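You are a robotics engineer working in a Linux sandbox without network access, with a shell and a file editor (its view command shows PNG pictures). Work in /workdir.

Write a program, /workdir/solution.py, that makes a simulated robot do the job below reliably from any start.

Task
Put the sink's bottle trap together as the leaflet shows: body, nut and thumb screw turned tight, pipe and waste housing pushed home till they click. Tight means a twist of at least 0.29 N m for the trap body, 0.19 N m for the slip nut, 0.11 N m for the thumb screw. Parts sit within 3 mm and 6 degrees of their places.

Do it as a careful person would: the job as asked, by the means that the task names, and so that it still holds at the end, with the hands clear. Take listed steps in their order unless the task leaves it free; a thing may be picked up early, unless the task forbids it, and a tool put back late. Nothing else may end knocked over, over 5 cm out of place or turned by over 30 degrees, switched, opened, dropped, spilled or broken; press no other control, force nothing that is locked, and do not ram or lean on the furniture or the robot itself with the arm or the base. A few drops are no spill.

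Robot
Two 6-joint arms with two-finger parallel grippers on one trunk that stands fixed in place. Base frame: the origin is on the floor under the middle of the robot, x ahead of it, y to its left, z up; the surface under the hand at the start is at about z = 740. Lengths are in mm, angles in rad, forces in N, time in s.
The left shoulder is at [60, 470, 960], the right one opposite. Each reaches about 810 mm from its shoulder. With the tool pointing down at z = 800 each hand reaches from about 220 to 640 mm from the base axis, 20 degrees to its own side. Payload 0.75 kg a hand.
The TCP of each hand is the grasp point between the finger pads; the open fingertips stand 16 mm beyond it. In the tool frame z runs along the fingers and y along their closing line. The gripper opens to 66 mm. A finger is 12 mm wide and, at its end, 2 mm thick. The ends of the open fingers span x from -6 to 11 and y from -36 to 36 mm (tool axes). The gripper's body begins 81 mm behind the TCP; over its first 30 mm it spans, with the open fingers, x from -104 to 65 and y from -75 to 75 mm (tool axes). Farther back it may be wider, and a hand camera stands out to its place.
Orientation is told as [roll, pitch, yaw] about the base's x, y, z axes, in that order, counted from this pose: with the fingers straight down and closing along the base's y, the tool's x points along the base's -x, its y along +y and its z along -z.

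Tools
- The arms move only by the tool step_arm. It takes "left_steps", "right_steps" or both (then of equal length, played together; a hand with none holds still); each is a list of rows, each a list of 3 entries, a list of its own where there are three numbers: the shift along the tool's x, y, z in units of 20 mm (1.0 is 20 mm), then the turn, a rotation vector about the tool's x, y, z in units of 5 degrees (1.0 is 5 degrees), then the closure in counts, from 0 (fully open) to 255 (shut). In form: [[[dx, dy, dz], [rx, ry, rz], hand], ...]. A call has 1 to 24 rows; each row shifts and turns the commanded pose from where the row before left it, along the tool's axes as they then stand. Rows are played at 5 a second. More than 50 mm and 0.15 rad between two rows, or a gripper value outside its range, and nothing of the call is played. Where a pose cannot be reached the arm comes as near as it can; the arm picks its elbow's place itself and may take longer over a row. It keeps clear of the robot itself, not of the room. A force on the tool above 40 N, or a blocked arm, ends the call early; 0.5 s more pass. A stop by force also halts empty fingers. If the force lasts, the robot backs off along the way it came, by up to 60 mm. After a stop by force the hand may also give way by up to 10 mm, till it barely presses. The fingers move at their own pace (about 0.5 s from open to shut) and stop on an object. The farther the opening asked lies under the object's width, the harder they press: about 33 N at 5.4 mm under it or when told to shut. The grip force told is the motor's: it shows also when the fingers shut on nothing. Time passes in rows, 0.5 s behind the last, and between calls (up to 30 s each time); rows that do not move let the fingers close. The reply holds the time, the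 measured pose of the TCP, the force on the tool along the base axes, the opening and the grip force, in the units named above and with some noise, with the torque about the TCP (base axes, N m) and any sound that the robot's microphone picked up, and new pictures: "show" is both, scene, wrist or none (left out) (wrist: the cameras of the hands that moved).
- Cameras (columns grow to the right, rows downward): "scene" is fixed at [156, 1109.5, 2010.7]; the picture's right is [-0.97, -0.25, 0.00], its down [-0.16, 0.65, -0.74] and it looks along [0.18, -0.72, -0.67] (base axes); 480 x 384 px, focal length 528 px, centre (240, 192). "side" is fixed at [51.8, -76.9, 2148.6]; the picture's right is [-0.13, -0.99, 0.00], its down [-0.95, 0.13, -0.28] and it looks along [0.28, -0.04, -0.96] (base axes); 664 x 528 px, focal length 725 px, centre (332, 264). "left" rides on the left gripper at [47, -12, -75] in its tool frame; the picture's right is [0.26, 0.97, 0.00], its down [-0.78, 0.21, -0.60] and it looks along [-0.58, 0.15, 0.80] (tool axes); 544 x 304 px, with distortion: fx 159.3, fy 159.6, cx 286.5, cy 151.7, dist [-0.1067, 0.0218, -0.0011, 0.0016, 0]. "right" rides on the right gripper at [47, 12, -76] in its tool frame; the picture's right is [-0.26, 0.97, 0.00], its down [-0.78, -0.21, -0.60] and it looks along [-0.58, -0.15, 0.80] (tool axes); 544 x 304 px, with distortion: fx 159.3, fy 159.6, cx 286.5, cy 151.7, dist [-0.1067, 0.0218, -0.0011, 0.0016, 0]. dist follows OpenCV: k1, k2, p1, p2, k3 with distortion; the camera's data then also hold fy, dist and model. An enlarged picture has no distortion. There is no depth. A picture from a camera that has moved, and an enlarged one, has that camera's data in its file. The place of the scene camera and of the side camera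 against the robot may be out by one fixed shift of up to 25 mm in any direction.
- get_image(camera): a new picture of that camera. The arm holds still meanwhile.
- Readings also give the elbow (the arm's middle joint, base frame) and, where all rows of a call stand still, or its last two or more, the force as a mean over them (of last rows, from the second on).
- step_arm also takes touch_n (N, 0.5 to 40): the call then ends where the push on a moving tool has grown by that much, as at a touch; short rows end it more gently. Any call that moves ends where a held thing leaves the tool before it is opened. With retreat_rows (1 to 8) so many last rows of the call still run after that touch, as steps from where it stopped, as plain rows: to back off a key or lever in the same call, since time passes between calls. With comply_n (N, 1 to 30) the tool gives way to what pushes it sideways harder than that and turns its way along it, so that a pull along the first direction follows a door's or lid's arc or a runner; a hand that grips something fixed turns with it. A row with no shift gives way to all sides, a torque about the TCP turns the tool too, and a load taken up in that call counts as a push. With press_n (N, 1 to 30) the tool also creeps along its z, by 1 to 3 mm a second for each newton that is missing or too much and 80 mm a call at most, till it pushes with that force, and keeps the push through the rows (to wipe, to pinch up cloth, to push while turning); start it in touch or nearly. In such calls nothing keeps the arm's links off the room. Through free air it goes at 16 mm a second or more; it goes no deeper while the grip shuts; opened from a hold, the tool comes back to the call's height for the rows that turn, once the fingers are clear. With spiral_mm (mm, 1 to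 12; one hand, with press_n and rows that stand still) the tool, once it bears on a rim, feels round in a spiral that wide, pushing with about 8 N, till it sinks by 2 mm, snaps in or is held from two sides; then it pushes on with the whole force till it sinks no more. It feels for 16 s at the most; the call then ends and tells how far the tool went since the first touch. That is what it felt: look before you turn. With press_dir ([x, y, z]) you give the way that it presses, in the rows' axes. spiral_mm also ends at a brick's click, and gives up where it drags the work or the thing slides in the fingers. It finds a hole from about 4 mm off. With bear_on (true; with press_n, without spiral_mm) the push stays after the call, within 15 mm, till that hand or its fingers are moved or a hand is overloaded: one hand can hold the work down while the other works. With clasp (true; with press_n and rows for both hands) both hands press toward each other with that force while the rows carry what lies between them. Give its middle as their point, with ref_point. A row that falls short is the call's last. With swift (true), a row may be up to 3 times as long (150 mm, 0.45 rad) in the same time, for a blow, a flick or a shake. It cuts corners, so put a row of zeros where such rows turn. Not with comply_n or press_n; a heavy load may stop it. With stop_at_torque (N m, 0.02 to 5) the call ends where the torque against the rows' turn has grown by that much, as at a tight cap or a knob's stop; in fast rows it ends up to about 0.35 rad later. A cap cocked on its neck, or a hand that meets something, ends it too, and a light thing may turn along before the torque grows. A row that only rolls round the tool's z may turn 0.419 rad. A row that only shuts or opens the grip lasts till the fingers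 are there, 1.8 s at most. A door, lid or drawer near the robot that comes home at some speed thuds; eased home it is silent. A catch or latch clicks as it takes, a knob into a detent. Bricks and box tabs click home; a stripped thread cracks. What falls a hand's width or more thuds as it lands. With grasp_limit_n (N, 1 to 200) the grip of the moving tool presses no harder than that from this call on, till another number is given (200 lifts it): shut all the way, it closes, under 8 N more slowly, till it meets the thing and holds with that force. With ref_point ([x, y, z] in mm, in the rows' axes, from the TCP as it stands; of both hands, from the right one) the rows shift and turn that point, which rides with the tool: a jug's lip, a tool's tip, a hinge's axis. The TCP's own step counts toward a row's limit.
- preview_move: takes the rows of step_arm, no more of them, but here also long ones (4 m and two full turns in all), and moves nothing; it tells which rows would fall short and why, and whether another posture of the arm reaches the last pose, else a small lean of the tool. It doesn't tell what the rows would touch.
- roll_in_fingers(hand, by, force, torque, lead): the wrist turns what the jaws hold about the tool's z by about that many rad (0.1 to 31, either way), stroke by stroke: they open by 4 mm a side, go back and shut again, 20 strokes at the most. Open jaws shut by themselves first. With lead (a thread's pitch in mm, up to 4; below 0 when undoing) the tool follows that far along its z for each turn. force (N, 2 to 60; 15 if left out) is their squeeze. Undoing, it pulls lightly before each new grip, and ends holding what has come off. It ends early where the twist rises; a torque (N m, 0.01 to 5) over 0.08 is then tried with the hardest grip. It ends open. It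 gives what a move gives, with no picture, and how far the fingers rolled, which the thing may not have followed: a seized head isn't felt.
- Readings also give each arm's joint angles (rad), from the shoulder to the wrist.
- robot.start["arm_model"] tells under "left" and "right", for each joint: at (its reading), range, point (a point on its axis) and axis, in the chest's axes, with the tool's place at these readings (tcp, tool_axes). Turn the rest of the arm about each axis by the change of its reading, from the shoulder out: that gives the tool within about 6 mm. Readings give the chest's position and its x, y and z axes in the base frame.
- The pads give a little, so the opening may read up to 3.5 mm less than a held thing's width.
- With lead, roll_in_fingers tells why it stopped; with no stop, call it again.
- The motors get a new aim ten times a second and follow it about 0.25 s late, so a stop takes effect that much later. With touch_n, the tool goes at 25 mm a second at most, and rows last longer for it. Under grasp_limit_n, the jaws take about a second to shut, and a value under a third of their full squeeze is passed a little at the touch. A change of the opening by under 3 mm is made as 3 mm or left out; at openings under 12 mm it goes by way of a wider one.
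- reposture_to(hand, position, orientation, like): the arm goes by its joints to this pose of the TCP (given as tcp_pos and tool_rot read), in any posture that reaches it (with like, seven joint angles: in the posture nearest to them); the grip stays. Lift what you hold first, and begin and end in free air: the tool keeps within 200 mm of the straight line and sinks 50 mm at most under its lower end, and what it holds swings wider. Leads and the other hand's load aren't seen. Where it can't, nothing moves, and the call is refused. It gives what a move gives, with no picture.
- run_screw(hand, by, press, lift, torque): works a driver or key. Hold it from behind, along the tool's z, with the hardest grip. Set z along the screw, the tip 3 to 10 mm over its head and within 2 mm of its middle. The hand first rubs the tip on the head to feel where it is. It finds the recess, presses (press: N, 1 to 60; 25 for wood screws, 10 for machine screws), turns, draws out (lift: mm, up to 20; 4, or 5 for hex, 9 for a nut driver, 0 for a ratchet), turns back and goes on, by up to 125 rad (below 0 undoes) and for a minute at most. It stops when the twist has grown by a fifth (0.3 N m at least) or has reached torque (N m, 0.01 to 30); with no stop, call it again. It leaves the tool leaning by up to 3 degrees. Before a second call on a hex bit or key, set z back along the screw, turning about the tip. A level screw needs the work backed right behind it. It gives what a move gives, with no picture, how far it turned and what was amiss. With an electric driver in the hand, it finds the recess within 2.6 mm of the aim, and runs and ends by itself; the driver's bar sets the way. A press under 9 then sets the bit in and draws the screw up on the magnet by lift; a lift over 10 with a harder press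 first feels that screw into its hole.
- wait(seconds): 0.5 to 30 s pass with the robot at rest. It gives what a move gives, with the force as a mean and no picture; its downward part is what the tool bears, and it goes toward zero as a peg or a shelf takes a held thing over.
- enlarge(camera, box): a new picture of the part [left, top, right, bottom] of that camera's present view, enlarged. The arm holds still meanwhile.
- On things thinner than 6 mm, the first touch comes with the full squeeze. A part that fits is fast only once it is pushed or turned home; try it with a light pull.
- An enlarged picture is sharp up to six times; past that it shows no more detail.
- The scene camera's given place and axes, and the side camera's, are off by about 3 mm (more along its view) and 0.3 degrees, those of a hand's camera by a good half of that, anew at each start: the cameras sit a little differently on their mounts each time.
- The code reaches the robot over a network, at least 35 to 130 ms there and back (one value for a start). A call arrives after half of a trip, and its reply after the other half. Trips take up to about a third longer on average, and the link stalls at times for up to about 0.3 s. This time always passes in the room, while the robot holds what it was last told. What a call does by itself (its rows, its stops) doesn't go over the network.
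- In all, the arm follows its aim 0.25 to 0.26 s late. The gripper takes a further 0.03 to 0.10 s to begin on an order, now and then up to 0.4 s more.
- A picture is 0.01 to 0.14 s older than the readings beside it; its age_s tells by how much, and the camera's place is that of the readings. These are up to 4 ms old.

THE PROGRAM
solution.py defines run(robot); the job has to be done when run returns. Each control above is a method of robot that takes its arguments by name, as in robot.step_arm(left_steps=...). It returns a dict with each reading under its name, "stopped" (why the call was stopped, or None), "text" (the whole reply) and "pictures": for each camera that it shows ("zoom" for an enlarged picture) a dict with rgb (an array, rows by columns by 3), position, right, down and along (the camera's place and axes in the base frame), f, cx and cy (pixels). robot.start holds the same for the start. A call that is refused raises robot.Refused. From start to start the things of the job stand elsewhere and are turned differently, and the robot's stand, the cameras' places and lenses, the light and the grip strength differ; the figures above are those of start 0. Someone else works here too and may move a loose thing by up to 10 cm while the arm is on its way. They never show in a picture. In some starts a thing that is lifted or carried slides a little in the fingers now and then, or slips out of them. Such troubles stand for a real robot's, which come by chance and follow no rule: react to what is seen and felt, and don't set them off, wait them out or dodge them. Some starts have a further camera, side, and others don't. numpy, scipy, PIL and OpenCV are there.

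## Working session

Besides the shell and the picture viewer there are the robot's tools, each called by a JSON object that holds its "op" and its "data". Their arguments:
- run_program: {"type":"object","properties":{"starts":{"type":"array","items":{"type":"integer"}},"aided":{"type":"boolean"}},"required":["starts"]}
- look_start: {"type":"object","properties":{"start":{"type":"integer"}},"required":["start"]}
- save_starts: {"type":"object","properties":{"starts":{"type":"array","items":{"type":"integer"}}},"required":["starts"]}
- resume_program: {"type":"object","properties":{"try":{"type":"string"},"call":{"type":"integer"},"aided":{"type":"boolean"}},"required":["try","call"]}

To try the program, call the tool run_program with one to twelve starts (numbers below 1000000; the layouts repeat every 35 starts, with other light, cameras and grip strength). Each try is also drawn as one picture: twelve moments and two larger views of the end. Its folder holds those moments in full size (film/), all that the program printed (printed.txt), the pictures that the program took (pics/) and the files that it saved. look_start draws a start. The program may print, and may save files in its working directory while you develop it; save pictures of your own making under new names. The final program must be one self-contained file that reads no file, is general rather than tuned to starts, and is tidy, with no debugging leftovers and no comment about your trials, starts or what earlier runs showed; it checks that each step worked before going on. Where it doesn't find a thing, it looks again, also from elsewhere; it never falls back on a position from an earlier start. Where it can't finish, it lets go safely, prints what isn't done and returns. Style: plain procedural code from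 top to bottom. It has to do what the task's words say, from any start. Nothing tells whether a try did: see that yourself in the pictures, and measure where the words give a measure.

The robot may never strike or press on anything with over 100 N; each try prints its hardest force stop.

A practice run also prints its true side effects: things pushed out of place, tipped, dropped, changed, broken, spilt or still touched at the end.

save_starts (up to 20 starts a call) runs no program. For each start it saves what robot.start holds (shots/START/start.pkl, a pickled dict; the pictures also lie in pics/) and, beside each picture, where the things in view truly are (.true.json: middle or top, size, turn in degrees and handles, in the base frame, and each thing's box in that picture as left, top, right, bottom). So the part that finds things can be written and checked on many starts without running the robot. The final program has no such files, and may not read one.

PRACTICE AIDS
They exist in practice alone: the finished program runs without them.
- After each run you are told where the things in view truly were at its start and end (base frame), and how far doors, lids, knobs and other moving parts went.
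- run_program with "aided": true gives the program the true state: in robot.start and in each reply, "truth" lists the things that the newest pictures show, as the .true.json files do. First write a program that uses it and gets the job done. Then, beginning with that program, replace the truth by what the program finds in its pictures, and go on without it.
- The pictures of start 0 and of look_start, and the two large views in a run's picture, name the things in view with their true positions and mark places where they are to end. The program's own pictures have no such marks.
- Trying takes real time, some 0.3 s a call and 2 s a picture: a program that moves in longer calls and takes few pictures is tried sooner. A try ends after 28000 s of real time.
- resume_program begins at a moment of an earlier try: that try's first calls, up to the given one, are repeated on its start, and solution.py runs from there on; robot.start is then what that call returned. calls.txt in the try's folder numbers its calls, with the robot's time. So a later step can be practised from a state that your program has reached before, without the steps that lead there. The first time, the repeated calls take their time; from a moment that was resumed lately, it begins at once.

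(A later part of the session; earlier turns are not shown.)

```bash
cd /workdir && cat src/6_handling.py
```

```text
# ---------------------------------------------------------------- steering

HOVER, LOW_HOVER = 65.0, 38.0


def push_on(hand, way=-Z):
    return -np.dot(state.reply[hand + "_force"], way)


def approach_way(tool):
    """As near straight down as the fingers can go without moving along their closing line."""
    return unit(tool[2, 1] * tool[:3, 1] - Z)


def hover_height(hand, goal):
    """How high over a pose the tool can wait without stretching the arm."""
    way = approach_way(goal)
    return next((height for height in (HOVER, 55, 45) if strain(hand, shift(-height * way) @ goal) < 1), LOW_HOVER)


def come_over(hand, goal):
    """Brings the tool over a pose and some way down, which takes up the joints' slack, and sets it straight."""
    way, height = approach_way(goal), hover_height(hand, goal)
    joints = joints_for(hand, shift(-height * way) @ goal)
    if joints is None:
        raise Trouble(f"the {hand} arm cannot reach its place")
    travel(hand, joints)
    slide(hand, .55 * (height - 25) * way)
    straighten(hand, goal)


def straighten(hand, goal):
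    for _ in range(2):
        tool, way = tool_pose(hand), approach_way(goal)
        miss, turn = goal[:3, 3] - tool[:3, 3], rotvec(goal @ inv(tool))
        aside = miss - (miss @ way) * way
        if norm(turn) > .009 or norm(aside) > 3:
            aim = state.aim[hand]
            play(hand, [twisted(aim, np.r_[aside + 3 * way, turn] * part, aim[:3, 3]) for part in (.4, .7, 1)])


def steer(hand, tip, target, way=-Z, bear=5, narrow=12):
    """Brings a point of the tool to a target in short steps. Tells whether it got there before something
    pushed back by `bear` N.

    The elbow follows small corrections only the way it is already sliding. For one the other way it is swung
    through its slack and back, which is left out on the last `narrow` mm."""
    wrist = apply(tool_pose(hand), -LINKS[5]) + target - apply(tool_pose(hand), tip) - 12 * way
    flow = np.sign((wrist - SHOULDER[hand]) @ way)
    pushes, swings, waits = [], 0, 0
    for _ in range(70):
        miss = target - apply(tool_pose(hand), tip)
        if miss @ way < .6:
            return True
        _, axes, places = chain(hand, state.joints[hand])
        downstream = flow * unit(np.cross(way, axes[1]))
        ahead = miss @ downstream
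        across = miss - (miss @ way) * way - ahead * downstream
        if miss @ way > narrow and (swings == 0 or ahead < -.7 and swings < 5):
            swing = flow * .022 * np.cross(axes[2], places[4] - places[2])
            correction = (ahead - 1) * downstream + .8 * across
            moves = [swing, swing + correction, swing + correction, swing / 2 + correction + way / 2, correction + way]
            swings += 1
        elif norm(across) > .8 and miss @ way < narrow + 6 and waits < 10:
            moves, waits = [min(1.5, norm(across)) * unit(across)], waits + 1
        else:
            step = np.clip(.35 * miss @ way, min(2, miss @ way), 8)
            moves = [step * way + np.clip(.6 * (ahead - .5), 0, .35 * step) * downstream + .7 * across]
        pushes.append(push_on(hand, way))
        went = play(hand, [shift(move) @ state.aim[hand] for move in moves])
        if not went or push_on(hand, way) > np.clip(np.median(pushes), 2, 5) + bear:
            return False
    return False


def creep(hand, tip, target, stride=4.0, free=0 * Z):
    """Shifts the aim, a little at a time, till a point of the tool has come as far as the target.
    Along the free direction the point may go as it likes."""
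    way = unit(target - apply(tool_pose(hand), tip))
    for _ in range(20):
        miss = target - apply(tool_pose(hand), tip)
        miss -= (miss @ free) * free
        step = .8 * (miss - (miss @ way) * way) + np.clip(miss @ way, 1, stride) * way
        if miss @ way < .5 or not slide(hand, step, 20):
            return


def roll(hand, end, pace, lead=0.0, **options):
    """Rolls the wrist to this angle, by `pace` a row, advancing by `lead` a turn."""
    turn = end - read_joints(hand, state.aim[hand])[5]
    turns = np.linspace(0, turn, int(abs(turn) / pace) + 2)[1:]
    return play(hand, [state.aim[hand] @ frame(rot(Z * part), Z * lead * part / (2 * PI)) for part in turns], **options)


def wind(hand, turns):
    """Turns the joints' aims by these small angles."""
    joints = state.joints[hand]
    play(hand, [twisted(state.aim[hand], jacobian(hand, joints) @ turns, read_pose(hand, joints)[:3, 3])])


def bear_down(hand, force):
    """Winds the joints up so that the tool pushes straight down by this much more."""
    wind(hand, -force * jacobian(hand, state.joints[hand])[2] / JOINT_STIFFNESS)


def press(hand, force):
    """Pushes straight down, harder and harder up to this force, and eases off. Tells whether something snapped in."""
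    rest, spot = state.aim[hand], tool_pose(hand)[:3, 3]
    state.heard = ""
    for _ in range(16):
        if "snap" in state.heard or push_on(hand) > force or state.reply["stopped"] or tool_pose(hand)[2, 3] < spot[2] - 12:
            break
        drift = (tool_pose(hand)[:3, 3] - spot) * [1, 1, 0]
        if norm(drift) > 1:
            slide(hand, -.7 * drift)
        bear_down(hand, np.clip(force - push_on(hand), 2, 5))
    if not state.reply["stopped"]:
        play(hand, between(state.aim[hand], rest, 4))
    return "snap" in state.heard


def take_weight(hand, way=Z):
    """Winds the joints through their slack till the shoulder starts to lift. A plain lift would swing the tool."""
    start = state.joints[hand]
    rates = np.linalg.solve(jacobian(hand, start), np.r_[way, 0, 0, 0])
    turns = np.clip(2000 * rates, -1, 1) * [0, 0, .011, 0, .004, 0]
    for _ in range(12):
        turns[1] = -np.clip(.003 * (push_on(hand) + 3), .005, .02)
        wind(hand, turns)
        turns *= 0
        if state.joints[hand][1] < start[1] - .0015:
            return


def back_off(hand, distance=None, narrow=14):
    """Draws the tool back the way it came, with care over the first `narrow` mm."""
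    tip, way = apply(tool_pose(hand), FINGERTIPS), -approach_way(tool_pose(hand))
    distance = distance or hover_height(hand, tool_pose(hand))
    take_weight(hand, way)
    creep(hand, FINGERTIPS, tip + narrow * way, 5)
    slide(hand, (distance - narrow) * way, 12)


# ---------------------------------------------------------------- grips

FINGERTIPS = np.array([1, -.7, 16.3])
# Where a part is held: piece, height on its axis, width there, how far the fingertips reach past that,
# and for a grip on a ring's wall that wall's radius.
HOLDS = {"bowl": [(0, 38.5, 48.6, 4, 0), (0, 28.5, 58, 8, 0)],
         "seal": [(0, 0, 3.5, 1.2, 26.75), (0, 0, 3.5, 1.2, -26.75), (0, 1.5, 57, 6, 0)],
         "body": [(0, 71, 46.2, 7, 0), (0, 8, 57, 9, 0), (1, 44, 32.2, 7, 0)],
         "washer": [(0, 4.5, 4.1, 1.3, 18.45), (0, 4.5, 4.1, 1.3, -18.45), (0, 4, 41, 1, 0)],
         "nut": [(0, 10, 55, 8, 0)],
         "pipe": [(0, 78.5, 32, 6, 0), (0, 45, 32, 9, 0), (0, 20, 32, 9, 0)],
         "housing": [(0, 31.5, 57, 9, 0)],
         "gasket": [(0, 0, 6.5, 1.2, 25.25), (0, 0, 6.5, 1.2, -25.25), (0, 2, 57, 6, 0)],
         "strainer": [(0, 10.3, 58, 4, 0)],
         "screw": [(0, 31, 24, 7, 0)]}


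def grips(name, pitches):
    """Ways to hold a part, the fingers pitched by these angles from its axis."""
    thing, found = state.things[name], []
    pose = pose_of(thing)
    for rank, (piece, height, width, bite, wall) in enumerate(state.holds[name]):
        place = thing.shape.pieces[piece][1] @ shift(Z * height)
        up, pad = (pose @ place)[2], FINGERTIPS - bite * Z
        for spin, pitch in itertools.product(np.arctan2(up[1], up[0]) + np.arange(24) * PI / 12, pitches):
            grip = place @ frame(pointing(spin, pitch)) @ shift(wall * Y)
            if wall:  # A leaning ring is taken at its high side, the fingers leaning half as much.
                if (pose @ grip)[2, 3] - up[3] < abs(wall) * norm(up[:2]) - 1.2:
                    continue
                grip = grip @ frame(rot(X * (pose @ grip)[2, 1] / 2))
            grip = grip @ shift(-pad)
            tool = pose @ grip
            tilt, slant = angle(tool[:3, 2], -Z), abs(tool[2, 1])
            if tilt < 1.1 and slant < .51:
                found.append(Record(pose=grip, pad=pad, width=width, opening=min(OPEN, width + (10 if wall else 18)),
                                    bite=bite, wall=wall, rank=rank,
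                                    cost=.3 * rank + tilt ** 2 + 2 * slant + .4 * min(abs(pitch), .7) ** 2))
    return found


def strain(hand, tool):
    """How awkward a pose is for an arm: stretched, with a straight wrist or with its roll near the end."""
    joints = joints_for(hand, tool)
    if joints is None or joints[4] < .45 or joints[2] < .5 or abs(joints[5]) > 2.9:
        return np.inf
    return 1.5 * max(0, 1.15 - joints[2]) + .1 / joints[4] + .03 * joints[5] ** 2


def room_for(hand, tool, opening, *names):
    """How easily the tool can come down to this pose at a part: a cost, infinite if it cannot."""
    path = [shift(-height * approach_way(tool)) @ tool for height in (0, 20, LOW_HOVER + 4)]
    if max(strain(hand, pose) for pose in path) == np.inf:
        return np.inf
    spare = [*names, names[0] + " peg", *movable(hand)]
    room = min(clearance(hand, joints_for(hand, pose), opening, spare, True) for pose in path)
    return 2 / room + strain(hand, tool) if room > 2.5 else np.inf


def on_peg(name):
    pose = pose_of(state.things[name])
    return name in RINGS and angle(pose[:3, 2], Z) < .15 and 5 < pose[2, 3] - BOARD_TOP < 16


def ground_under(points):
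    on_board = (np.abs(apply(inv(state.board), points)[:, :2]) < BOARD_HALF + 4).all(1)
    return np.where(on_board, BOARD_TOP, TABLE_TOP)


def usable_grips(hand, name, pitches):
    """The grips that this hand can take on the part as it lies, the easiest first."""
    thing, usable = state.things[name], []
    for grip in grips(name, pitches):
        tool = pose_of(thing) @ grip.pose
        # A peg fills its ring, and has ribs along the board's diagonals.
        if on_peg(name) and np.abs(tool[:3, 1] @ state.board[:3, :2]).max() < .96:
            continue
        if name in RINGS and on_peg(name) == bool(grip.wall) or strain(hand, tool) == np.inf:
            continue
        fingers = apply(tool, np.vstack(finger_points(grip.width + 2) + finger_points(grip.opening)))
        lift = max(0, (ground_under(fingers) - fingers[:, 2]).max() + (-1.5 if grip.wall else 1.5))
        if lift < 1.5 + grip.bite / 3 and (grip.wall or distance_to(thing, fingers + lift * Z).min() > 0):
            grip.pose, grip.pad = grip.pose @ shift(lift * tool[2, :3]), grip.pad - lift * tool[2, :3]
            grip.cost += room_for(hand, pose_of(thing) @ grip.pose, grip.opening, name)
            usable.append(grip)
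    return sorted((grip for grip in usable if grip.cost < np.inf), key=lambda grip: grip.cost)


def set_fingers(hand, opening, force=200):
    state.opening[hand] = opening
    play(hand, [state.aim[hand]] * 3, grasp_limit_n=force)


class Lost(Trouble):
    """A part is not where it was believed to be."""

    def __init__(self, name):
        super().__init__(f"the {name} is not where it was")
        self.name = name


def check(hand, name, spread, guesses=()):
    """Looks at a thing from where the hand is, and raises Lost if it is not within spread of its place."""
    if not any(sight(picture_with(hand, [name], margin), name, spread, guesses) for margin in (10, 25)):
        raise Lost(name)


def held_spread(hand):
    return PINCHED if state.grip[hand].wall else SLID


def check_held(hand, name):
    """The same for a thing in the fingers, except for a ring that they have squashed out of shape."""
    if name not in RINGS or state.width[hand] > state.grip[hand].width - 7:
        check(hand, name, held_spread(hand))


def grasp(hand, name, grip):
    """Brings the fingers round a part, with two looks on the way, and shuts them gently."""
    state.opening[hand] = grip.opening
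    come_over(hand, pose_of(state.things[name]) @ grip.pose)
    for short in (22, 0):
        check(hand, name, NUDGED)
        goal = pose_of(state.things[name]) @ grip.pose
        steer(hand, grip.pad, apply(goal, grip.pad) - short * approach_way(goal), approach_way(goal), 2.5 if grip.wall and not short else 5)
    if norm(apply(goal, grip.pad) - apply(tool_pose(hand), grip.pad)) > 5:
        back_off(hand)
        raise Trouble(f"the fingers did not get round the {name}")
    if not grip.wall:
        set_fingers(hand, grip.width - 7, 3)
    state.grip[hand] = grip


def attach(name, hand, spread):
    """From now on the thing is believed to move with this hand, or with none."""
    pose = pose_of(state.things[name])
    state.things[name] = new_thing(name, inv(tool_pose(hand)) @ pose if hand else pose, spread, hand)


def pick(hand, name, grip):
    grasp(hand, name, grip)
    set_fingers(hand, max(grip.width - 12, 0))
    attach(name, hand, held_spread(hand))
    state.on_pegs.discard(name)
    back_off(hand)
    check_held(hand, name)


def unseat(hand, name, grip):
    """Sets a rubber ring half off its peg, where its wall can be reached. Held from outside it would squash."""
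    grasp(hand, name, grip)
    tool, seat = tool_pose(hand), pose_of(state.things[name])
    way = unit(np.cross(tool[:3, 1], Z))
    way *= np.sign(way @ (SHOULDER[hand] - tool[:3, 3]))
    set_fingers(hand, grip.width - 7.5, 9)
    take_weight(hand)
    creep(hand, FINGERTIPS, apply(tool, FINGERTIPS) + 2 * Z)
    play(hand, [shift(lift * Z + aside * way) @ state.aim[hand] for lift, aside in ((5, 2), (8, 8), (9, 15))])
    set_fingers(hand, OPEN)
    state.grip[hand] = None
    back_off(hand)
    state.on_pegs.discard(name)
    state.things[name] = new_thing(name, shift(4 * way) @ seat, NUDGED)
    check(hand, name, [5, 5, 2, .08, .08, .1], askew(shift(-2 * Z) @ seat, .3, 8))


def let_go(hand):
    while held_by(hand):
        attach(held_by(hand).name, None, [2, 2, 2, .04, .04, .05])
    if push_on(hand) > 5:
        bear_down(hand, 2 - push_on(hand))
    set_fingers(hand, state.grip[hand].opening)
    state.grip[hand] = None


def put_down(hand, name, pose):
    come_over(hand, pose @ inv(own_pose(state.things[name])))
    check_held(hand, name)
    held = own_pose(state.things[name])
    goal = pose @ inv(held)
    straighten(hand, goal)
    steer(hand, held[:3, 3], pose[:3, 3] - Z, bear=3)
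    let_go(hand)
    back_off(hand)
    state.things[name] = new_thing(name, pose, [3, 3, 1, .03, .03, .1])
    check(hand, name, NUDGED)


def free_spots(name, cost):
    """Places on the board with room for this part and the fingers round it: (place, cost), the cheapest first."""
    grid = [(x, y, 0) for x in np.arange(-130, 131, 10) for y in np.arange(-330, 331, 15)]
    spots = apply(state.board, grid)
    room = np.min([distance_to(thing, spots + Z * height) for thing in state.things.values() if thing.name != name
                   for height in (12, 30)], 0) - state.shapes[name].size
    costs = [cost(spot) + .02 * max(0, 25 - gap) if gap > 6 else np.inf for spot, gap in zip(spots, room)]
    chosen = []
    for index in np.argsort(costs):
        if costs[index] < np.inf and len(chosen) < 14 and all(norm(spots[index] - spots[other]) > 45 for other in chosen):
            chosen.append(index)
    return [(spots[index], costs[index]) for index in chosen]


def set_on(thing, grip, place, lean, yaw):
    """The thing's pose when it is tipped to this lean, turned by yaw and set on a place."""
    turn = pose_of(thing)[:3, :3]
    side = turn[:, 2] if abs(turn[2, 2]) < .98 else -turn @ grip.pose[:3, 2]
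    turn = rot(Z * yaw) @ swing(turn[:, 2], np.sin(lean) * unit(side * [1, 1, 0]) + np.cos(lean) * Z) @ turn
    return frame(turn, place - np.r_[(turn @ thing.shape.middle)[:2], (thing.shape.hull @ turn[2]).min()])


def plan_move(hands, name, pitches, goals, lean=0.0, then=lambda pose: 0):
    """The cheapest way to take a part to one of these (place, cost), given what each pose will then cost.
    None if there is no way."""
    thing, plans, possible = state.things[name], [], {}
    for hand in hands:
        kinds = {(grip.rank, *np.round(grip.pose[2, :3], 1)): grip for grip in usable_grips(hand, name, pitches)[::-1]}
        for grip, (place, cost), yaw in itertools.product(kinds.values(), goals, np.arange(12) * PI / 6):
            pose = set_on(thing, grip, place, lean, yaw)
            tool = pose @ grip.pose
            cost += grip.cost + .6 * angle(tool[:3, 2], -Z) ** 2 + abs(pose[:3, 2] @ heading(bearing(WORKER, place)))
            if abs(tool[2, 1]) < .51 and tool[2, 2] < -.4 and strain(hand, tool) < np.inf:
                plans.append(Record(hand=hand, grip=grip, pose=pose, cost=cost + strain(hand, tool)))
    for plan in sorted(plans, key=lambda plan: plan.cost)[:1500]:
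        key = (*np.round(plan.pose[:2, 3] / 10), *np.round(3 * plan.pose[:2, 2]))
        if key not in possible and len(possible) < 30:
            if room_for(plan.hand, plan.pose @ plan.grip.pose, plan.grip.opening, name) < np.inf:
                plan.cost += then(plan.pose)
                possible[key] = plan
    return min((plan for plan in possible.values() if plan.cost < np.inf), key=lambda plan: plan.cost, default=None)


def move_part(name, plan):
    pick(plan.hand, name, plan.grip)
    put_down(plan.hand, name, plan.pose)
```

```bash
cd /workdir && cat src/7_steps.py; cat dev/dbg.py; cat build.sh x.sh o.sh dev/ed.py dev/off.py
```

```text
# ---------------------------------------------------------------- putting the trap together

# The height of each part's foot over the bowl's when it is home, in the leaflet's order.
SEATS = {"seal": 30, "body": 33.3, "washer": 109.2, "nut": 99.3, "pipe": 73.3, "housing": 144.3, "gasket": 181.6,
         "strainer": 176, "screw": 164}
AXIAL = [0.0]
SLANTED = np.radians([0, 15, -15, 30, -30, 45, -45, 55, -55, 65, -65])
ANY_WAY = np.radians(range(-165, 181, 15))
WRIST_END = 2.85
SIDE_PAD = FINGERTIPS - 9 * Z


def upright(name):
    pose = pose_of(state.things[name])
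    return frame(swing(pose[:3, 2], Z) @ pose[:3, :3], pose[:3, 3])


def stack_pose():
    """The upright pose of the bowl with all that is on it so far."""
    return upright("bowl")


def stand_on_board(spread):
    """Starts a new belief that the stack stands level on the board, about where it was last believed."""
    pose = stack_pose()
    state.things["bowl"] = new_thing("bowl", shift((BOARD_TOP - pose[2, 3]) * Z) @ pose, [spread, spread, .7, .008, .008, .1])


def spot_cost(name, spot):
    """How ill a spot suits for leaving a part there for the worker."""
    near_stack = max(0, 125 - norm((spot - stack_pose()[:3, 3])[:2]))
    awkward = max(0, reach(WORKER, spot) - 490, 330 - reach(WORKER, spot))
    return (awkward / 70) ** 2 + near_stack / 50 + norm(spot - middle_of(state.things[name])) / 1000


def taking_cost(name, pose, pitches):
    """How hard it would be for the worker to take the part if it lay at this pose."""
    thing, state.things[name] = state.things[name], new_thing(name, pose, NUDGED)
    found = usable_grips(WORKER, name, pitches)
    state.things[name] = thing
    return found[0].cost if found else np.inf


def fetch(name, pitches, place):
    """Has the worker take a part so that it can stand it on a place. It is first moved or turned if need be."""
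    for _ in range(6):
        if name in ("seal", "gasket") and on_peg(name):
            hand = nearer_hand(middle_of(state.things[name]))
            unseat(hand, name, usable_grips(hand, name, SLANTED)[0])
            continue
        plan = plan_move([WORKER], name, pitches, [(place, 0)])
        if plan and joints_for(WORKER, pose_of(state.things[name]) @ plan.grip.pose)[2] > .85:
            return pick(WORKER, name, plan.grip)
        spots = free_spots(name, lambda spot: spot_cost(name, spot))
        for lean, then in ((0, pitches), (np.radians(min(RESTS[name], key=lambda rest: abs(rest - 80))), SLANTED)):
            plan = plan_move(HANDS, name, ANY_WAY, spots, lean, lambda pose: taking_cost(name, pose, then))
            if plan:
                move_part(name, plan)
                break
        else:
            break
    raise Trouble(f"the {name} cannot be taken")


def sight_both(name, base):
    """Looks at the held part and the one under it. Gives the place of the first one's foot on the second."""
    view = picture_with(WORKER, [name, base])
    for thing, spread in ((name, held_spread(WORKER)), (base, NUDGED)):
        if not sight(view, thing, spread):
            check(WORKER, thing, spread)
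    return foot_on(name, base)


def foot_on(name, base):
    return (inv(pose_of(state.things[base])) @ pose_of(state.things[name]))[:3, 3]


def bring_over(name, base="bowl", wrist=0.0):
    """Holds the part over a standing one, on its axis, with the wrist's roll near this value."""
    held = own_pose(state.things[name])
    options = []
    for yaw in np.arange(24) * PI / 12:
        place = frame(rot(Z * yaw), Z * (state.shapes[base].height - 8))
        tool = shift(upright(base)[:3, 3]) @ place @ inv(held)
        cost = room_for(WORKER, tool, state.grip[WORKER].opening, base)
        if cost < np.inf:
            options.append((cost + (.3 if wrist else .05) * abs(joints_for(WORKER, tool)[5] - wrist), place))
    if not options:
        raise Trouble(f"the {name} cannot be brought to its place")
    place = min(options, key=lambda option: option[0])[1]
    come_over(WORKER, shift(upright(base)[:3, 3]) @ place @ inv(held))
    sight_both(name, base)
    straighten(WORKER, shift(upright(base)[:3, 3]) @ place @ inv(own_pose(state.things[name])))


def lower(name, height, base="bowl", bear=4):
    """Steers the held part's foot down a standing one's axis toward this height."""
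    steer(WORKER, own_pose(state.things[name])[:3, 3], apply(pose_of(state.things[base]), Z * height), bear=bear,
          narrow=max(12, state.shapes[base].height + 6 - height))


def insert(name, height, inside, base="bowl"):
    """Lowers the held part toward a height. While it stands higher than `inside` or askew, it feels for the hole."""
    lower(name, height, base)
    for feel in [0 * X] * 2 + [1.4 * heading(turn * PI / 2) for turn in range(4)]:
        foot = foot_on(name, base)
        if foot[2] > inside - 3 or norm(foot[:2]) > 1.3:
            foot = sight_both(name, base)
        if foot[2] < inside - 3 or foot[2] < inside and norm(foot[:2]) < 1.3:
            return
        tip, target = own_pose(state.things[name])[:3, 3], apply(pose_of(state.things[base]), feel + foot[2] * Z)
        bear_down(WORKER, 4 - push_on(WORKER))
        creep(WORKER, tip, target, 1.5, Z)
        steer(WORKER, tip, apply(tool_pose(WORKER), tip) - (foot_on(name, base)[2] - height) * Z, bear=4, narrow=50)
    back_off(WORKER)
    raise Trouble(f"the {name} does not go in")


def seat_of(name):
    """Looks at a part left on the stack, from above and from the side: its pose in the bowl's frame."""
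    stand_on_board(2)
    seat = stack_pose() @ shift(Z * SEATS[name])
    state.things[name] = new_thing(name, shift(seat[:3, 3] - upright(name)[:3, 3]) @ upright(name), SETTLED)
    for wish in ((0, .35, 0), (.9, .9, 1.5)):
        face(WORKER, middle_of(state.things[name]) - .25 * SEATS[name] * Z, wish, 150 + .4 * SEATS[name])
        view = picture_with(WORKER, [name, "bowl"], 3)
        sight(view, "bowl", None if wish[0] else NUDGED)
        guesses = askew(stack_pose() @ shift(Z * (SEATS[name] + 4)), .18, 1) if name in RINGS and not wish[0] else []
        if not sight(view, name, SETTLED, guesses):
            raise Lost(name)
    return inv(stack_pose()) @ pose_of(state.things[name])


def reach_over(name, point, yaw, opening):
    """Brings the empty fingertips, closing across this yaw, to a point told from the foot of the stack."""
    tools = [frame(pointing(turn), stack_pose()[:3, 3] + point) @ shift(-FINGERTIPS) for turn in (yaw, yaw + PI)]
    state.opening[WORKER] = opening
    come_over(WORKER, min(tools, key=lambda tool: room_for(WORKER, tool, opening, name, "bowl")))
    check(WORKER, "bowl", NUDGED)
    steer(WORKER, FINGERTIPS, stack_pose()[:3, 3] + point)


def coax(name, seat):
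    """Draws a part that rides on the rim of its recess toward its low side, with the back of a finger."""
    lean = pose_of(state.things[name])[:3, 2]
    yaw = np.arctan2(lean[1], lean[0])
    reach_over(name, 4 * heading(yaw) + seat[2, 3] * Z, yaw + PI / 2, 13)
    set_fingers(WORKER, 24)
    set_fingers(WORKER, 13)
    back_off(WORKER)
    state.opening[WORKER] = OPEN
    pause(WORKER)


def press_down(name, seat, opening, force):
    """Presses a part home with both fingertips: on its high side, unless that is still up at the rim."""
    lean = pose_of(state.things[name])[:3, 2]
    yaw = np.arctan2(lean[1], lean[0]) + (0 if angle(lean, Z) > .15 else PI / 2)
    reach_over(name, Z * (seat[2, 3] + state.shapes[name].height + 1), yaw, opening)
    press(WORKER, force)
    set_fingers(WORKER, OPEN)
    back_off(WORKER)


def centre(name, seat):
    """Shuts the fingers lightly round a part and the equally wide rim under it, along the line on which it is off."""
    offset = stack_pose()[:3, :3] @ seat[:3, 3]
    reach_over(name, Z * (SEATS[name] - 5), np.arctan2(offset[1], offset[0]) + PI / 2, OPEN)
    set_fingers(WORKER, 50, 3)
    set_fingers(WORKER, OPEN)
    back_off(WORKER)


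def add_to_stack(name):
    """From now on the part counts as a piece of the bowl. The inner edges of those under it are in the dark."""
    seat = frame((inv(stack_pose()) @ upright(name))[:3, :3], Z * SEATS[name])
    pieces = [(profile.copy(), pose) for profile, pose in state.shapes["bowl"].pieces]
    for profile, pose in pieces:
        if name not in RINGS and pose[2, 2] > .5:
            profile[profile[:, 1].argmax() + 1:, 2] = 0
    pieces += [(profile, seat @ pose) for profile, pose in state.things.pop(name).shape.pieces]
    state.shapes["bowl"] = make_shape(pieces)
    stand_on_board(1)


def sweep_gap(joints, centre):
    """The room between the helper at these joints and the worker's open hand rolling about an upright axis."""
    balls, radii = arm_balls(HELPER, joints, OPEN)
    hand = np.vstack([np.pad(np.vstack(finger_points(OPEN)), ((0, 0), (0, 1))), GRIPPER_BALLS])
    out, up = norm((balls - centre)[:, :2], axis=1), (balls - centre)[:, 2]
    gaps = np.hypot(out[:, None] - norm(hand[:, :2], axis=1), up[:, None] + hand[:, 2])
    return (gaps - radii[:, None] - hand[:, 3]).min()


def side_grip(heights, work, lift=0.0):
    """The helper's easiest level grip round the stack at one of these heights, clear of the worker's hand at the
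    height of its work, were the stack lifted by so much."""
    stack, options = state.things["bowl"], []
    spare = ["bowl", "arm"] + [thing.name for thing in state.things.values() if thing.hand]
    for height, turn, tilt in itertools.product(heights, np.radians(range(-60, 31, 10)), (1.3, 1.4, 1.5, 1.57)):
        point = apply(pose_of(stack), Z * height)
        tool = frame(pointing(bearing(HELPER, point) + turn, tilt), point) @ shift(-SIDE_PAD)
        way_in = [tool @ shift(-back * Z) for back in (0, 15, 30, 55, 80)]
        path = [joints_for(HELPER, shift(lift * Z) @ pose) for pose in way_in]
        if all(joints is not None and joints[2] > .6 for joints in path):
            gap = min(distance_to(stack, apply(pose, np.vstack(finger_points(OPEN)))).min() for pose in way_in)
            room = min([clearance(HELPER, joints, OPEN, spare, True) for joints in path]
                       + [sweep_gap(path[0], apply(pose_of(stack), Z * (work + lift))) + 3])
            if gap > 4 and room > 6:
                options.append(Record(tool=shift(lift * Z) @ tool, height=height, lift=lift, opening=OPEN,
                                      cost=.3 * abs(path[0][3]) + 5 / room + 3 / gap + height / 200))
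    return min(options, key=lambda grip: grip.cost, default=None)


def steady(grip):
    """The helper takes hold of the stack, so that it cannot turn."""
    way, state.opening[HELPER] = grip.tool[:3, 2], OPEN
    travel(HELPER, joints_for(HELPER, shift(25 * Z - 100 * way) @ grip.tool))
    slide(HELPER, 25 * way - 20 * Z)
    for short in (50, 0):
        check(HELPER, "bowl", SLID if grip.lift else NUDGED)
        creep(HELPER, SIDE_PAD, apply(pose_of(state.things["bowl"]), Z * grip.height) - short * way, 8)
    set_fingers(HELPER, 20, 3)
    set_fingers(HELPER, 20)
    state.grip[HELPER] = grip
    attach("bowl", None, [2, 2, 2, .02, .02, .05])


def stand_back():
    if state.grip[HELPER]:
        way = tool_pose(HELPER)[:3, 2]
        set_fingers(HELPER, OPEN)
        state.grip[HELPER] = None
        slide(HELPER, -70 * way)
        slide(HELPER, 25 * Z - 30 * way)


def regrip(name, wrist):
    """Opens the worker's fingers round a part on its thread, rolls the wrist to this angle and grips again."""
    grip = state.grip[WORKER]
    let_go(WORKER)
    roll(WORKER, wrist, .4)
    state.drag = abs(twist_on(WORKER))
    check(WORKER, name, SETTLED)
    target = apply(pose_of(state.things[name]) @ grip.pose, grip.pad)
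    if target[2] > apply(tool_pose(WORKER), grip.pad)[2] + 2:
        take_weight(WORKER)
        creep(WORKER, grip.pad, target)
    else:
        steer(WORKER, grip.pad, target)
    set_fingers(WORKER, grip.width - 7, 3)
    set_fingers(WORKER, grip.width - 12)
    state.grip[WORKER] = grip
    attach(name, WORKER, SLID)


def twist_on(hand):
    return state.reply[hand + "_moment"][2]


def stroke(lead, torque):
    """Turns the held part as far as the wrist goes. Tells whether it came tight."""
    if roll(WORKER, WRIST_END - .2, .07, lead, stop_at_torque=.1):
        return False
    for end in state.joints[WORKER][5] + .03 * np.arange(1, 10):
        roll(WORKER, min(end, 3), .07)
        if twist_on(WORKER) > torque + state.drag + .08:
            return True
    return False


def screw_on(name, seat, lead, torque, holds):
    work = seat + state.grip[WORKER].pose[2, 3]
    grip = next(filter(None, (side_grip(holds, work, lift) for lift in (range(50, 121, 10) if name == "body" else [0]))), None)
    if grip is None:
        raise Trouble("the other hand cannot get at the trap")
    home = stack_pose()
    if not grip.lift:
        steady(grip)
    bring_over(name, wrist=-2.6)
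    lower(name, seat)
    bear_down(WORKER, 10 - push_on(WORKER))
    roll(WORKER, WRIST_END, .14, lead)
    bear_down(WORKER, -push_on(WORKER))
    if grip.lift:
        attach("bowl", WORKER, SLID)
        back_off(WORKER, grip.lift + 2)
        steady(grip)
    for _ in range(12):
        regrip(name, -WRIST_END)
        if stroke(lead, torque):
            break
    else:
        raise Trouble(f"the {name} does not come tight")
    if grip.lift:
        set_back(name, apply(home, Z * seat), grip.tool[:3, 2])
    let_go(WORKER)
    back_off(WORKER)
    stand_back()


def set_back(name, place, way):
    """Takes the stack from the helper and stands it on the board, its outlet pointing this way."""
    outlet = pose_of(state.things[name])[:3, 0]
    turn = np.arctan2(np.cross(way, outlet)[2], way @ outlet)
    regrip(name, -turn / 2)
    attach("bowl", WORKER, SLID)
    stand_back()
    roll(WORKER, turn / 2, .14)
    steer(WORKER, own_pose(state.things[name])[:3, 3], place - 3 * Z, bear=3)


# ======== dev only
import pickle, time, os, traceback
np.set_printoptions(linewidth=200, suppress=True, precision=2)
TRUE_NAMES={'trap bowl':'bowl','bowl seal':'seal','pipe washer':'washer','waste gasket':'gasket','slip nut':'nut','inlet pipe':'pipe','waste housing':'housing','waste strainer':'strainer','thumb screw':'screw','trap body':'body','trap board':'board','trap leaflet':'leaflet'}
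VIEWS=[]; LOG=[]; TRUTH={}; CALLS=[0]; NOISY=[-9]
def say(*a):
    with open('o.txt','a') as f: print(*a,file=f)
class Spy:
    def __init__(s,robot): s.r=robot; s.start=robot.start; s.Refused=robot.Refused; s.eat(robot.start)
    def eat(s,r):
        for t in r.get('truth') or []: TRUTH[TRUE_NAMES.get(t['name'],t['name'])]=t
    def __getattr__(s,n):
        def f(**k):
            CALLS[0]+=1
            r=getattr(s.r,n)(**k); s.eat(r)
            if n not in('enlarge','get_image'):
                x=[l for l in r['text'].split('\n') if not l.startswith(('right_','chest','left_','time','truth')) and 'joints allow' not in l]
                if x or r['stopped']:
                    if CALLS[0]>NOISY[0]+2 or r['stopped'] or 'heard' in r['text']: say('   !!',CALLS[0],*[l.replace('; the commanded pose is now the measured one','').replace(', approached as far as the arm can','') for l in x or [r['stopped']]])
                    NOISY[0]=CALLS[0]
                h=k.get('hand') or ('left' if 'left_steps' in k else 'right')
                note(r);q=state.joints[h];c=read_joints(h,state.aim[h]);p=tool_pose(h)[:3,3];F=np.array(r[h+'_force']);b=bearing(h,p)
                LOG.append(dict(call=CALLS[0],hand=h,q=q,aim=state.aim[h],F=F,M=r[h+'_moment'],n=len(k.get(h+'_steps',[])),rows=k.get(h+'_steps'),stopped=r['stopped'],t=r['time']))
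                with open('moves.txt','a') as g: print(CALLS[0],n[:4] if n!='step_arm' else '',h[0],len(k.get(h+'_steps',[])),f'r{reach(h,p):.1f} t{b*550:.1f} z{p[2]:.1f} F {F@heading(b):.0f} {F@heading(b+PI/2):.0f} {F[2]:.1f} Mz',r[h+'_moment'][2],'w',r[h+'_gripper_width'],r[h+'_grip_force'],f'q6 {q[5]:.2f} lag',*((q-c)*1e3).round().astype(int) if c is not None else '',*[f'{a}={b}' for a,b in k.items() if 'steps' not in a],x or '',file=g)
            return r
        return f
def _peek(r,h):
    q=np.array(r[h+'_joint angles'])[[0,1,3,4,5,6]];q[[0,3,5]]*=-SIDE[h];return q
_snapshot=snapshot
def snapshot(hand,box):
    v=_snapshot(hand,box); v.truth=dict(TRUTH); v.call=CALLS[0]; v.tag=''; VIEWS.append(v); return v
def dump():
    pickle.dump(LOG,open('log.pkl','wb'))
    pickle.dump(dict(views=[{k:x for k,x in vars(v).items() if k!='maps'} for v in VIEWS],mount=state.mount,errors=state.errors,wood=state.wood,cov=state.errors_cov),open('views.pkl','wb'))
def outside(P,rad,cam=None):
    cam=cam or ('side' if 'side' in state.lens else 'scene');c=state.lens[cam];d=apply(inv(picture_pose(c)),P)
    u=c['f']*d[:2]/d[2]+[c['cx'],c['cy']];r=c['f']*rad/d[2]
    return state.robot.enlarge(camera=cam,box=[int(max(x,0)) for x in np.r_[u-r,u+r]])
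def tr(n):
    t=TRUTH[n];return f"{n} {t['centre']} yaw {t['yaw']} tilt {t['tilt']} z {t['foot_top_z']}"
_edge_maps=edge_maps;_kept=[]
def edge_maps(view,scale):
    if not any(v is view for v in _kept):
        _kept.append(view)
        if len(_kept)>2: _kept.pop(0).maps={}
    return _edge_maps(view,scale)
def _dots(view,shape,pose):
    try: view.__dict__.setdefault('dots',[]).append(project(view,clear_outline(view,shape,pose,1.5,())[0]))
    except Exception: pass
def desc(n):
    t=state.things[n];P=pose_of(t);s=f"{n} at {P[:3,3].round(1)} tilt {np.degrees(angle(P[:3,2],Z)):.1f}"
    if t.hand: O=own_pose(t);s+=f" in hand {O[:3,3].round(1)} axis {(O[:3,2]*57.3).round(1)}"
    return s
_match=match;LAST=[]
def match(view,thing,others=()):
    s=_match(view,thing,others);LAST.append(s);del LAST[:-30];return s
_sight=sight
def sight(view,name,spread=None,guesses=()):
    del LAST[:];old=state.things[name];ok=_sight(view,name,spread,guesses);LAST[1:]=sorted(LAST[1:],key=lambda s:s.support)[-1:];view.tag+=' '+name+('' if ok else '?');t=state.things[name]
    _dots(view,t.shape,t.sightings[-1].pose if ok else LAST[-1].pose)
    say(f"#{view.call} {view.hand[0]} sight {'ok' if ok else 'FAIL'}{' new' if t is not old else ''}",' '.join(f's{s.support:.2f} h{s.share:.2f} x{s.surprise:.0f}' for s in LAST),desc(name));return ok
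_identify=identify
def identify(hand,place,names,*a):
    before=set(state.things);ok=_identify(hand,place,names,*a);say(f'#{CALLS[0]} identify',place.round(),set(state.things)-before or 'NOTHING');return ok
def checkpoint(tag):
    say(f'== checkpoint {tag} call {CALLS[0]} t {state.reply["time"]}')
    pickle.dump(({k:v for k,v in vars(state).items() if k not in('robot',)},CALLS[0],TRUTH),open(f'cp_{tag}.pkl','wb'))
def restore(robot):
    """Loads the checkpoint whose readings match this start, if any."""
    import glob
    if robot.start['time']==0: start_up(Spy(robot));return False
    for f in sorted(glob.glob('/workdir/runs/*/cp_*.pkl'),reverse=True):
        o=open(os.path.dirname(f)+'/o.txt').read();tag=os.path.basename(f)[3:-4]
        t=[float(l.split()[-1]) for l in o.split('\n') if l.startswith(f'== checkpoint {tag} ')]
        if not t or abs(t[-1]-robot.start['time'])>40: continue
        d,c,T=pickle.load(open(f,'rb'))
        if all(norm(np.subtract(d['reply'][h+'_tcp_pos'],robot.start[h+'_tcp_pos']))<.9 for h in HANDS):
            vars(state).update(d);state.heard="";CALLS[0]=c;TRUTH.update(T);state.robot=Spy(robot);note(robot.start);say('restored',f);upgrade();return True
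    raise RuntimeError('no checkpoint %s %s'%(robot.start['time'],robot.start['left_tcp_pos']))
_steer=steer
def steer(hand,tip,target,*a,**k):
    c=CALLS[0];ok=_steer(hand,tip,target,*a,**k);m=apply(tool_pose(hand),tip)-target;q=state.joints[hand][0]
    say(f'#{CALLS[0]} {hand[0]} steer {CALLS[0]-c} steps {"ok" if ok else "HIT"} rad {m@heading(q):.1f} tan {m@heading(q+PI/2):.1f} z {m[2]:.1f} F {state.reply[hand+"_force"]} reach {reach(hand,target):.0f}');return ok
_pick=pick
def pick(hand,name,grip):
    T=pose_of(state.things[name])@grip.pose;say(f'#{CALLS[0]} PICK {name} {hand} w {grip.width} wall {grip.wall} tilt {np.degrees(angle(T[:3,2],-Z)):.0f} slant {T[2,1]:.2f} cost {grip.cost:.2f}')
    _pick(hand,name,grip);say('   width',state.width[hand],state.reply[hand+'_grip_force'])
def photo(hand,P,rad,tag):
    v=picture_of(hand,P,rad);v.tag=tag;return v
def turn_no(first):
    import glob
    return len([d for d in glob.glob('/workdir/runs/*/film.png') if int(d.split('/')[3][:3])>=first])
def inhand(hand,name,tag,z0=10):
    v=photo(hand,apply(tool_pose(hand),Z*z0),42,tag);best=None
    for z in (z0-4,z0,z0+4):
        for p in (-.5,-.25,0,.25,.5):
            s=_match(v,new_thing(name,frame(rot(Y*(PI+p)),[1,0,z])@shift(-SHAPES[name].middle),[2,1,3,.05,.12,.05],hand))
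            if best is None or s.support>best.support: best=s
    O=camera_mount(hand)@best.pose;return f's{best.support:.2f} mid {apply(O,SHAPES[name].middle).round(1)} ax {(O[:2,2]*57.3).round()}'
def S(seat): return f'seat {seat[:3,3].round(1)} tilt {np.degrees(angle(seat[:3,2],Z)):.1f} bowl {stack_pose()[:3,3].round(1)}'
def upgrade():
    state.holds=dict(HOLDS);state.heard=""
    if not isinstance(getattr(state,'grip',None),dict): g=getattr(state,'grip',None);state.grip={h:g if held_by(h) else None for h in HANDS}
_back_off=back_off
def back_off(hand,*a,**k):
    c=len(LOG);p=apply(tool_pose(hand),FINGERTIPS);w=approach_way(tool_pose(hand));_back_off(hand,*a,**k);q=state.joints[hand][0]
    D=np.array([apply(tool_pose(hand,l['q']),FINGERTIPS)-p for l in LOG[c:]]);D-=np.outer(D@w,w)
    if np.abs(D[:-1]).max()>2: say(f'#{CALLS[0]} back_off rad',(D@heading(q)).round(1),'tan',np.abs(D[:-1]@heading(q+PI/2)).max().round(1))
def cp(tag): pause('right');checkpoint(tag)
_stroke=stroke
def stroke(*a):
    c=len(LOG);ok=_stroke(*a);say(f'#{CALLS[0]} stroke',ok,f'drag {state.drag}',' '.join(f"{l['q'][5]:.2f}:{l['M'][2]:.2f}" for l in LOG[c:]),'w',state.width['right']);return ok
def T(*ns): state.robot.get_image(camera='scene');say('   T',*[tr(n) for n in ns])
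def resync(hand):
    for k in range(8):
        if not slide(hand,Z*(3 if k%4<2 else -3),touch_n=.5): return
    say('no resync')
_press=press
def press(hand,*a):
    c=len(LOG);p=tool_pose(hand)[:3,3];ok=_press(hand,*a);h=heading(state.joints[hand][0])
    say(f'#{CALLS[0]} press',ok,' '.join(f"{l['F'][2]:.0f}:{(tool_pose(hand,l['q'])[:3,3]-p)@h:.1f}/{tool_pose(hand,l['q'])[2,3]-p[2]:.1f}" for l in LOG[c:]));return ok
#!/bin/bash
# ./build.sh            -> final;  ./build.sh exp.py -> with dev tools and an experiment
cd /workdir; cat src/[1-9]*.py > solution.py
if [ -n "$1" ]; then cat dev/dbg.py "$@" >> solution.py; fi
python -c "compile(open('solution.py').read(),'s','exec')"
#!/bin/bash
# x.sh: body of an experiment on stdin
cd /workdir; { echo "def run(robot):"; echo "    try:"; echo "        restore(robot)"; sed 's/^/        /'; echo "    except Exception: say(traceback.format_exc()[-700:]);print('EXC')"; echo "    finally: dump()"; } > dev/x.py; ./build.sh dev/x.py
#!/bin/bash
# o.sh [regex cols scale raw] : newest run's log (+ montage)
cd /workdir; R=$(ls -d runs/* | tail -1); date +%H:%M; echo $R; grep -v -e restored -e '^    *[~^]' $R/o.txt | grep -v -E "${V:-^$}" | tail -${N:-60} | cut -c1-${W:-160}
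if [ -n "$1" ]; then python tmp/sv.py $R "$@"; fi
import sys
def sub(f,a,b,n=1):
    p='/workdir/'+f if '/' in f else '/workdir/src/'+[x for x in __import__('os').listdir('/workdir/src') if x.startswith(f)][0]
    s=open(p).read()
    if s.count(a)!=n: print('!!! count',s.count(a),f,a[:70]);return
    open(p,'w').write(s.replace(a,b))
def put(f,name,text):
    "replace top-level def name (or append)"
    import re
    p='/workdir/'+f if '/' in f else '/workdir/src/'+[x for x in __import__('os').listdir('/workdir/src') if x.startswith(f)][0]
    s=open(p).read();m=re.search(r'^def '+name+r'\(.*?\n(?=\n\n|\S|\Z)',s,re.S|re.M)
    text=text.strip('\n')+'\n' if text else ''
    if m: s=s[:m.start()]+text+(s[m.end():] if text else s[m.end():].lstrip('\n'))
    else: s=s.rstrip('\n')+'\n\n\n'+text+'\n\n'
    open(p,'w').write(s)
import glob,sys,os
for f in sorted(glob.glob('/workdir/src/[1-9]*.py'))+['/workdir/dev/dbg.py']: exec(compile(open(f).read(),f,'exec'))
def load(run):
    D=pickle.load(open(f'/workdir/runs/{run}/views.pkl','rb'));V=[Record(maps={},**v) for v in D['views']]
    state.mount=D['mount'];state.errors, state.errors_cov = np.zeros(36), np.diag(ERROR_SPREAD ** 2);state.things, state.sighted = {}, []
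    state.joints=V[0].joints; state.saved=D; state.shapes=dict(SHAPES); state.on_pegs=set(RINGS)
    return V
def drawn(v,shape,pose,z=1.5):
    im=cv2.resize(v.rgb,None,fx=z,fy=z,interpolation=cv2.INTER_CUBIC);P=clear_outline(v,shape,pose,1.5,())[0];uv=(project(v,P)+.5)*z-.5
    for u in uv: cv2.circle(im,tuple(np.round(u*16).astype(int).tolist()),10,(0,255,0),-1,cv2.LINE_AA,4)
    lo=np.maximum(uv.min(0)-12,0).astype(int);hi=(uv.max(0)+12).astype(int)
    return im[lo[1]:hi[1],lo[0]:hi[0]]
def sheet(ims,cols,sc=1):
    from PIL import Image
    sys.path.insert(0,'/workdir/tmp');from mont import mont
    if os.path.exists('/workdir/tmp/m1.png'): os.remove('/workdir/tmp/m1.png')
    mont([Image.fromarray(np.ascontiguousarray(i)) for i in ims],'/workdir/tmp/m1.png',cols,sc)
def say(*a): print(*a)
def loadcp(run,tag):
    d,c,T=pickle.load(open(glob.glob(f'/workdir/runs/{run}*/cp_{tag}.pkl')[0],'rb'));vars(state).update(d);upgrade()
```

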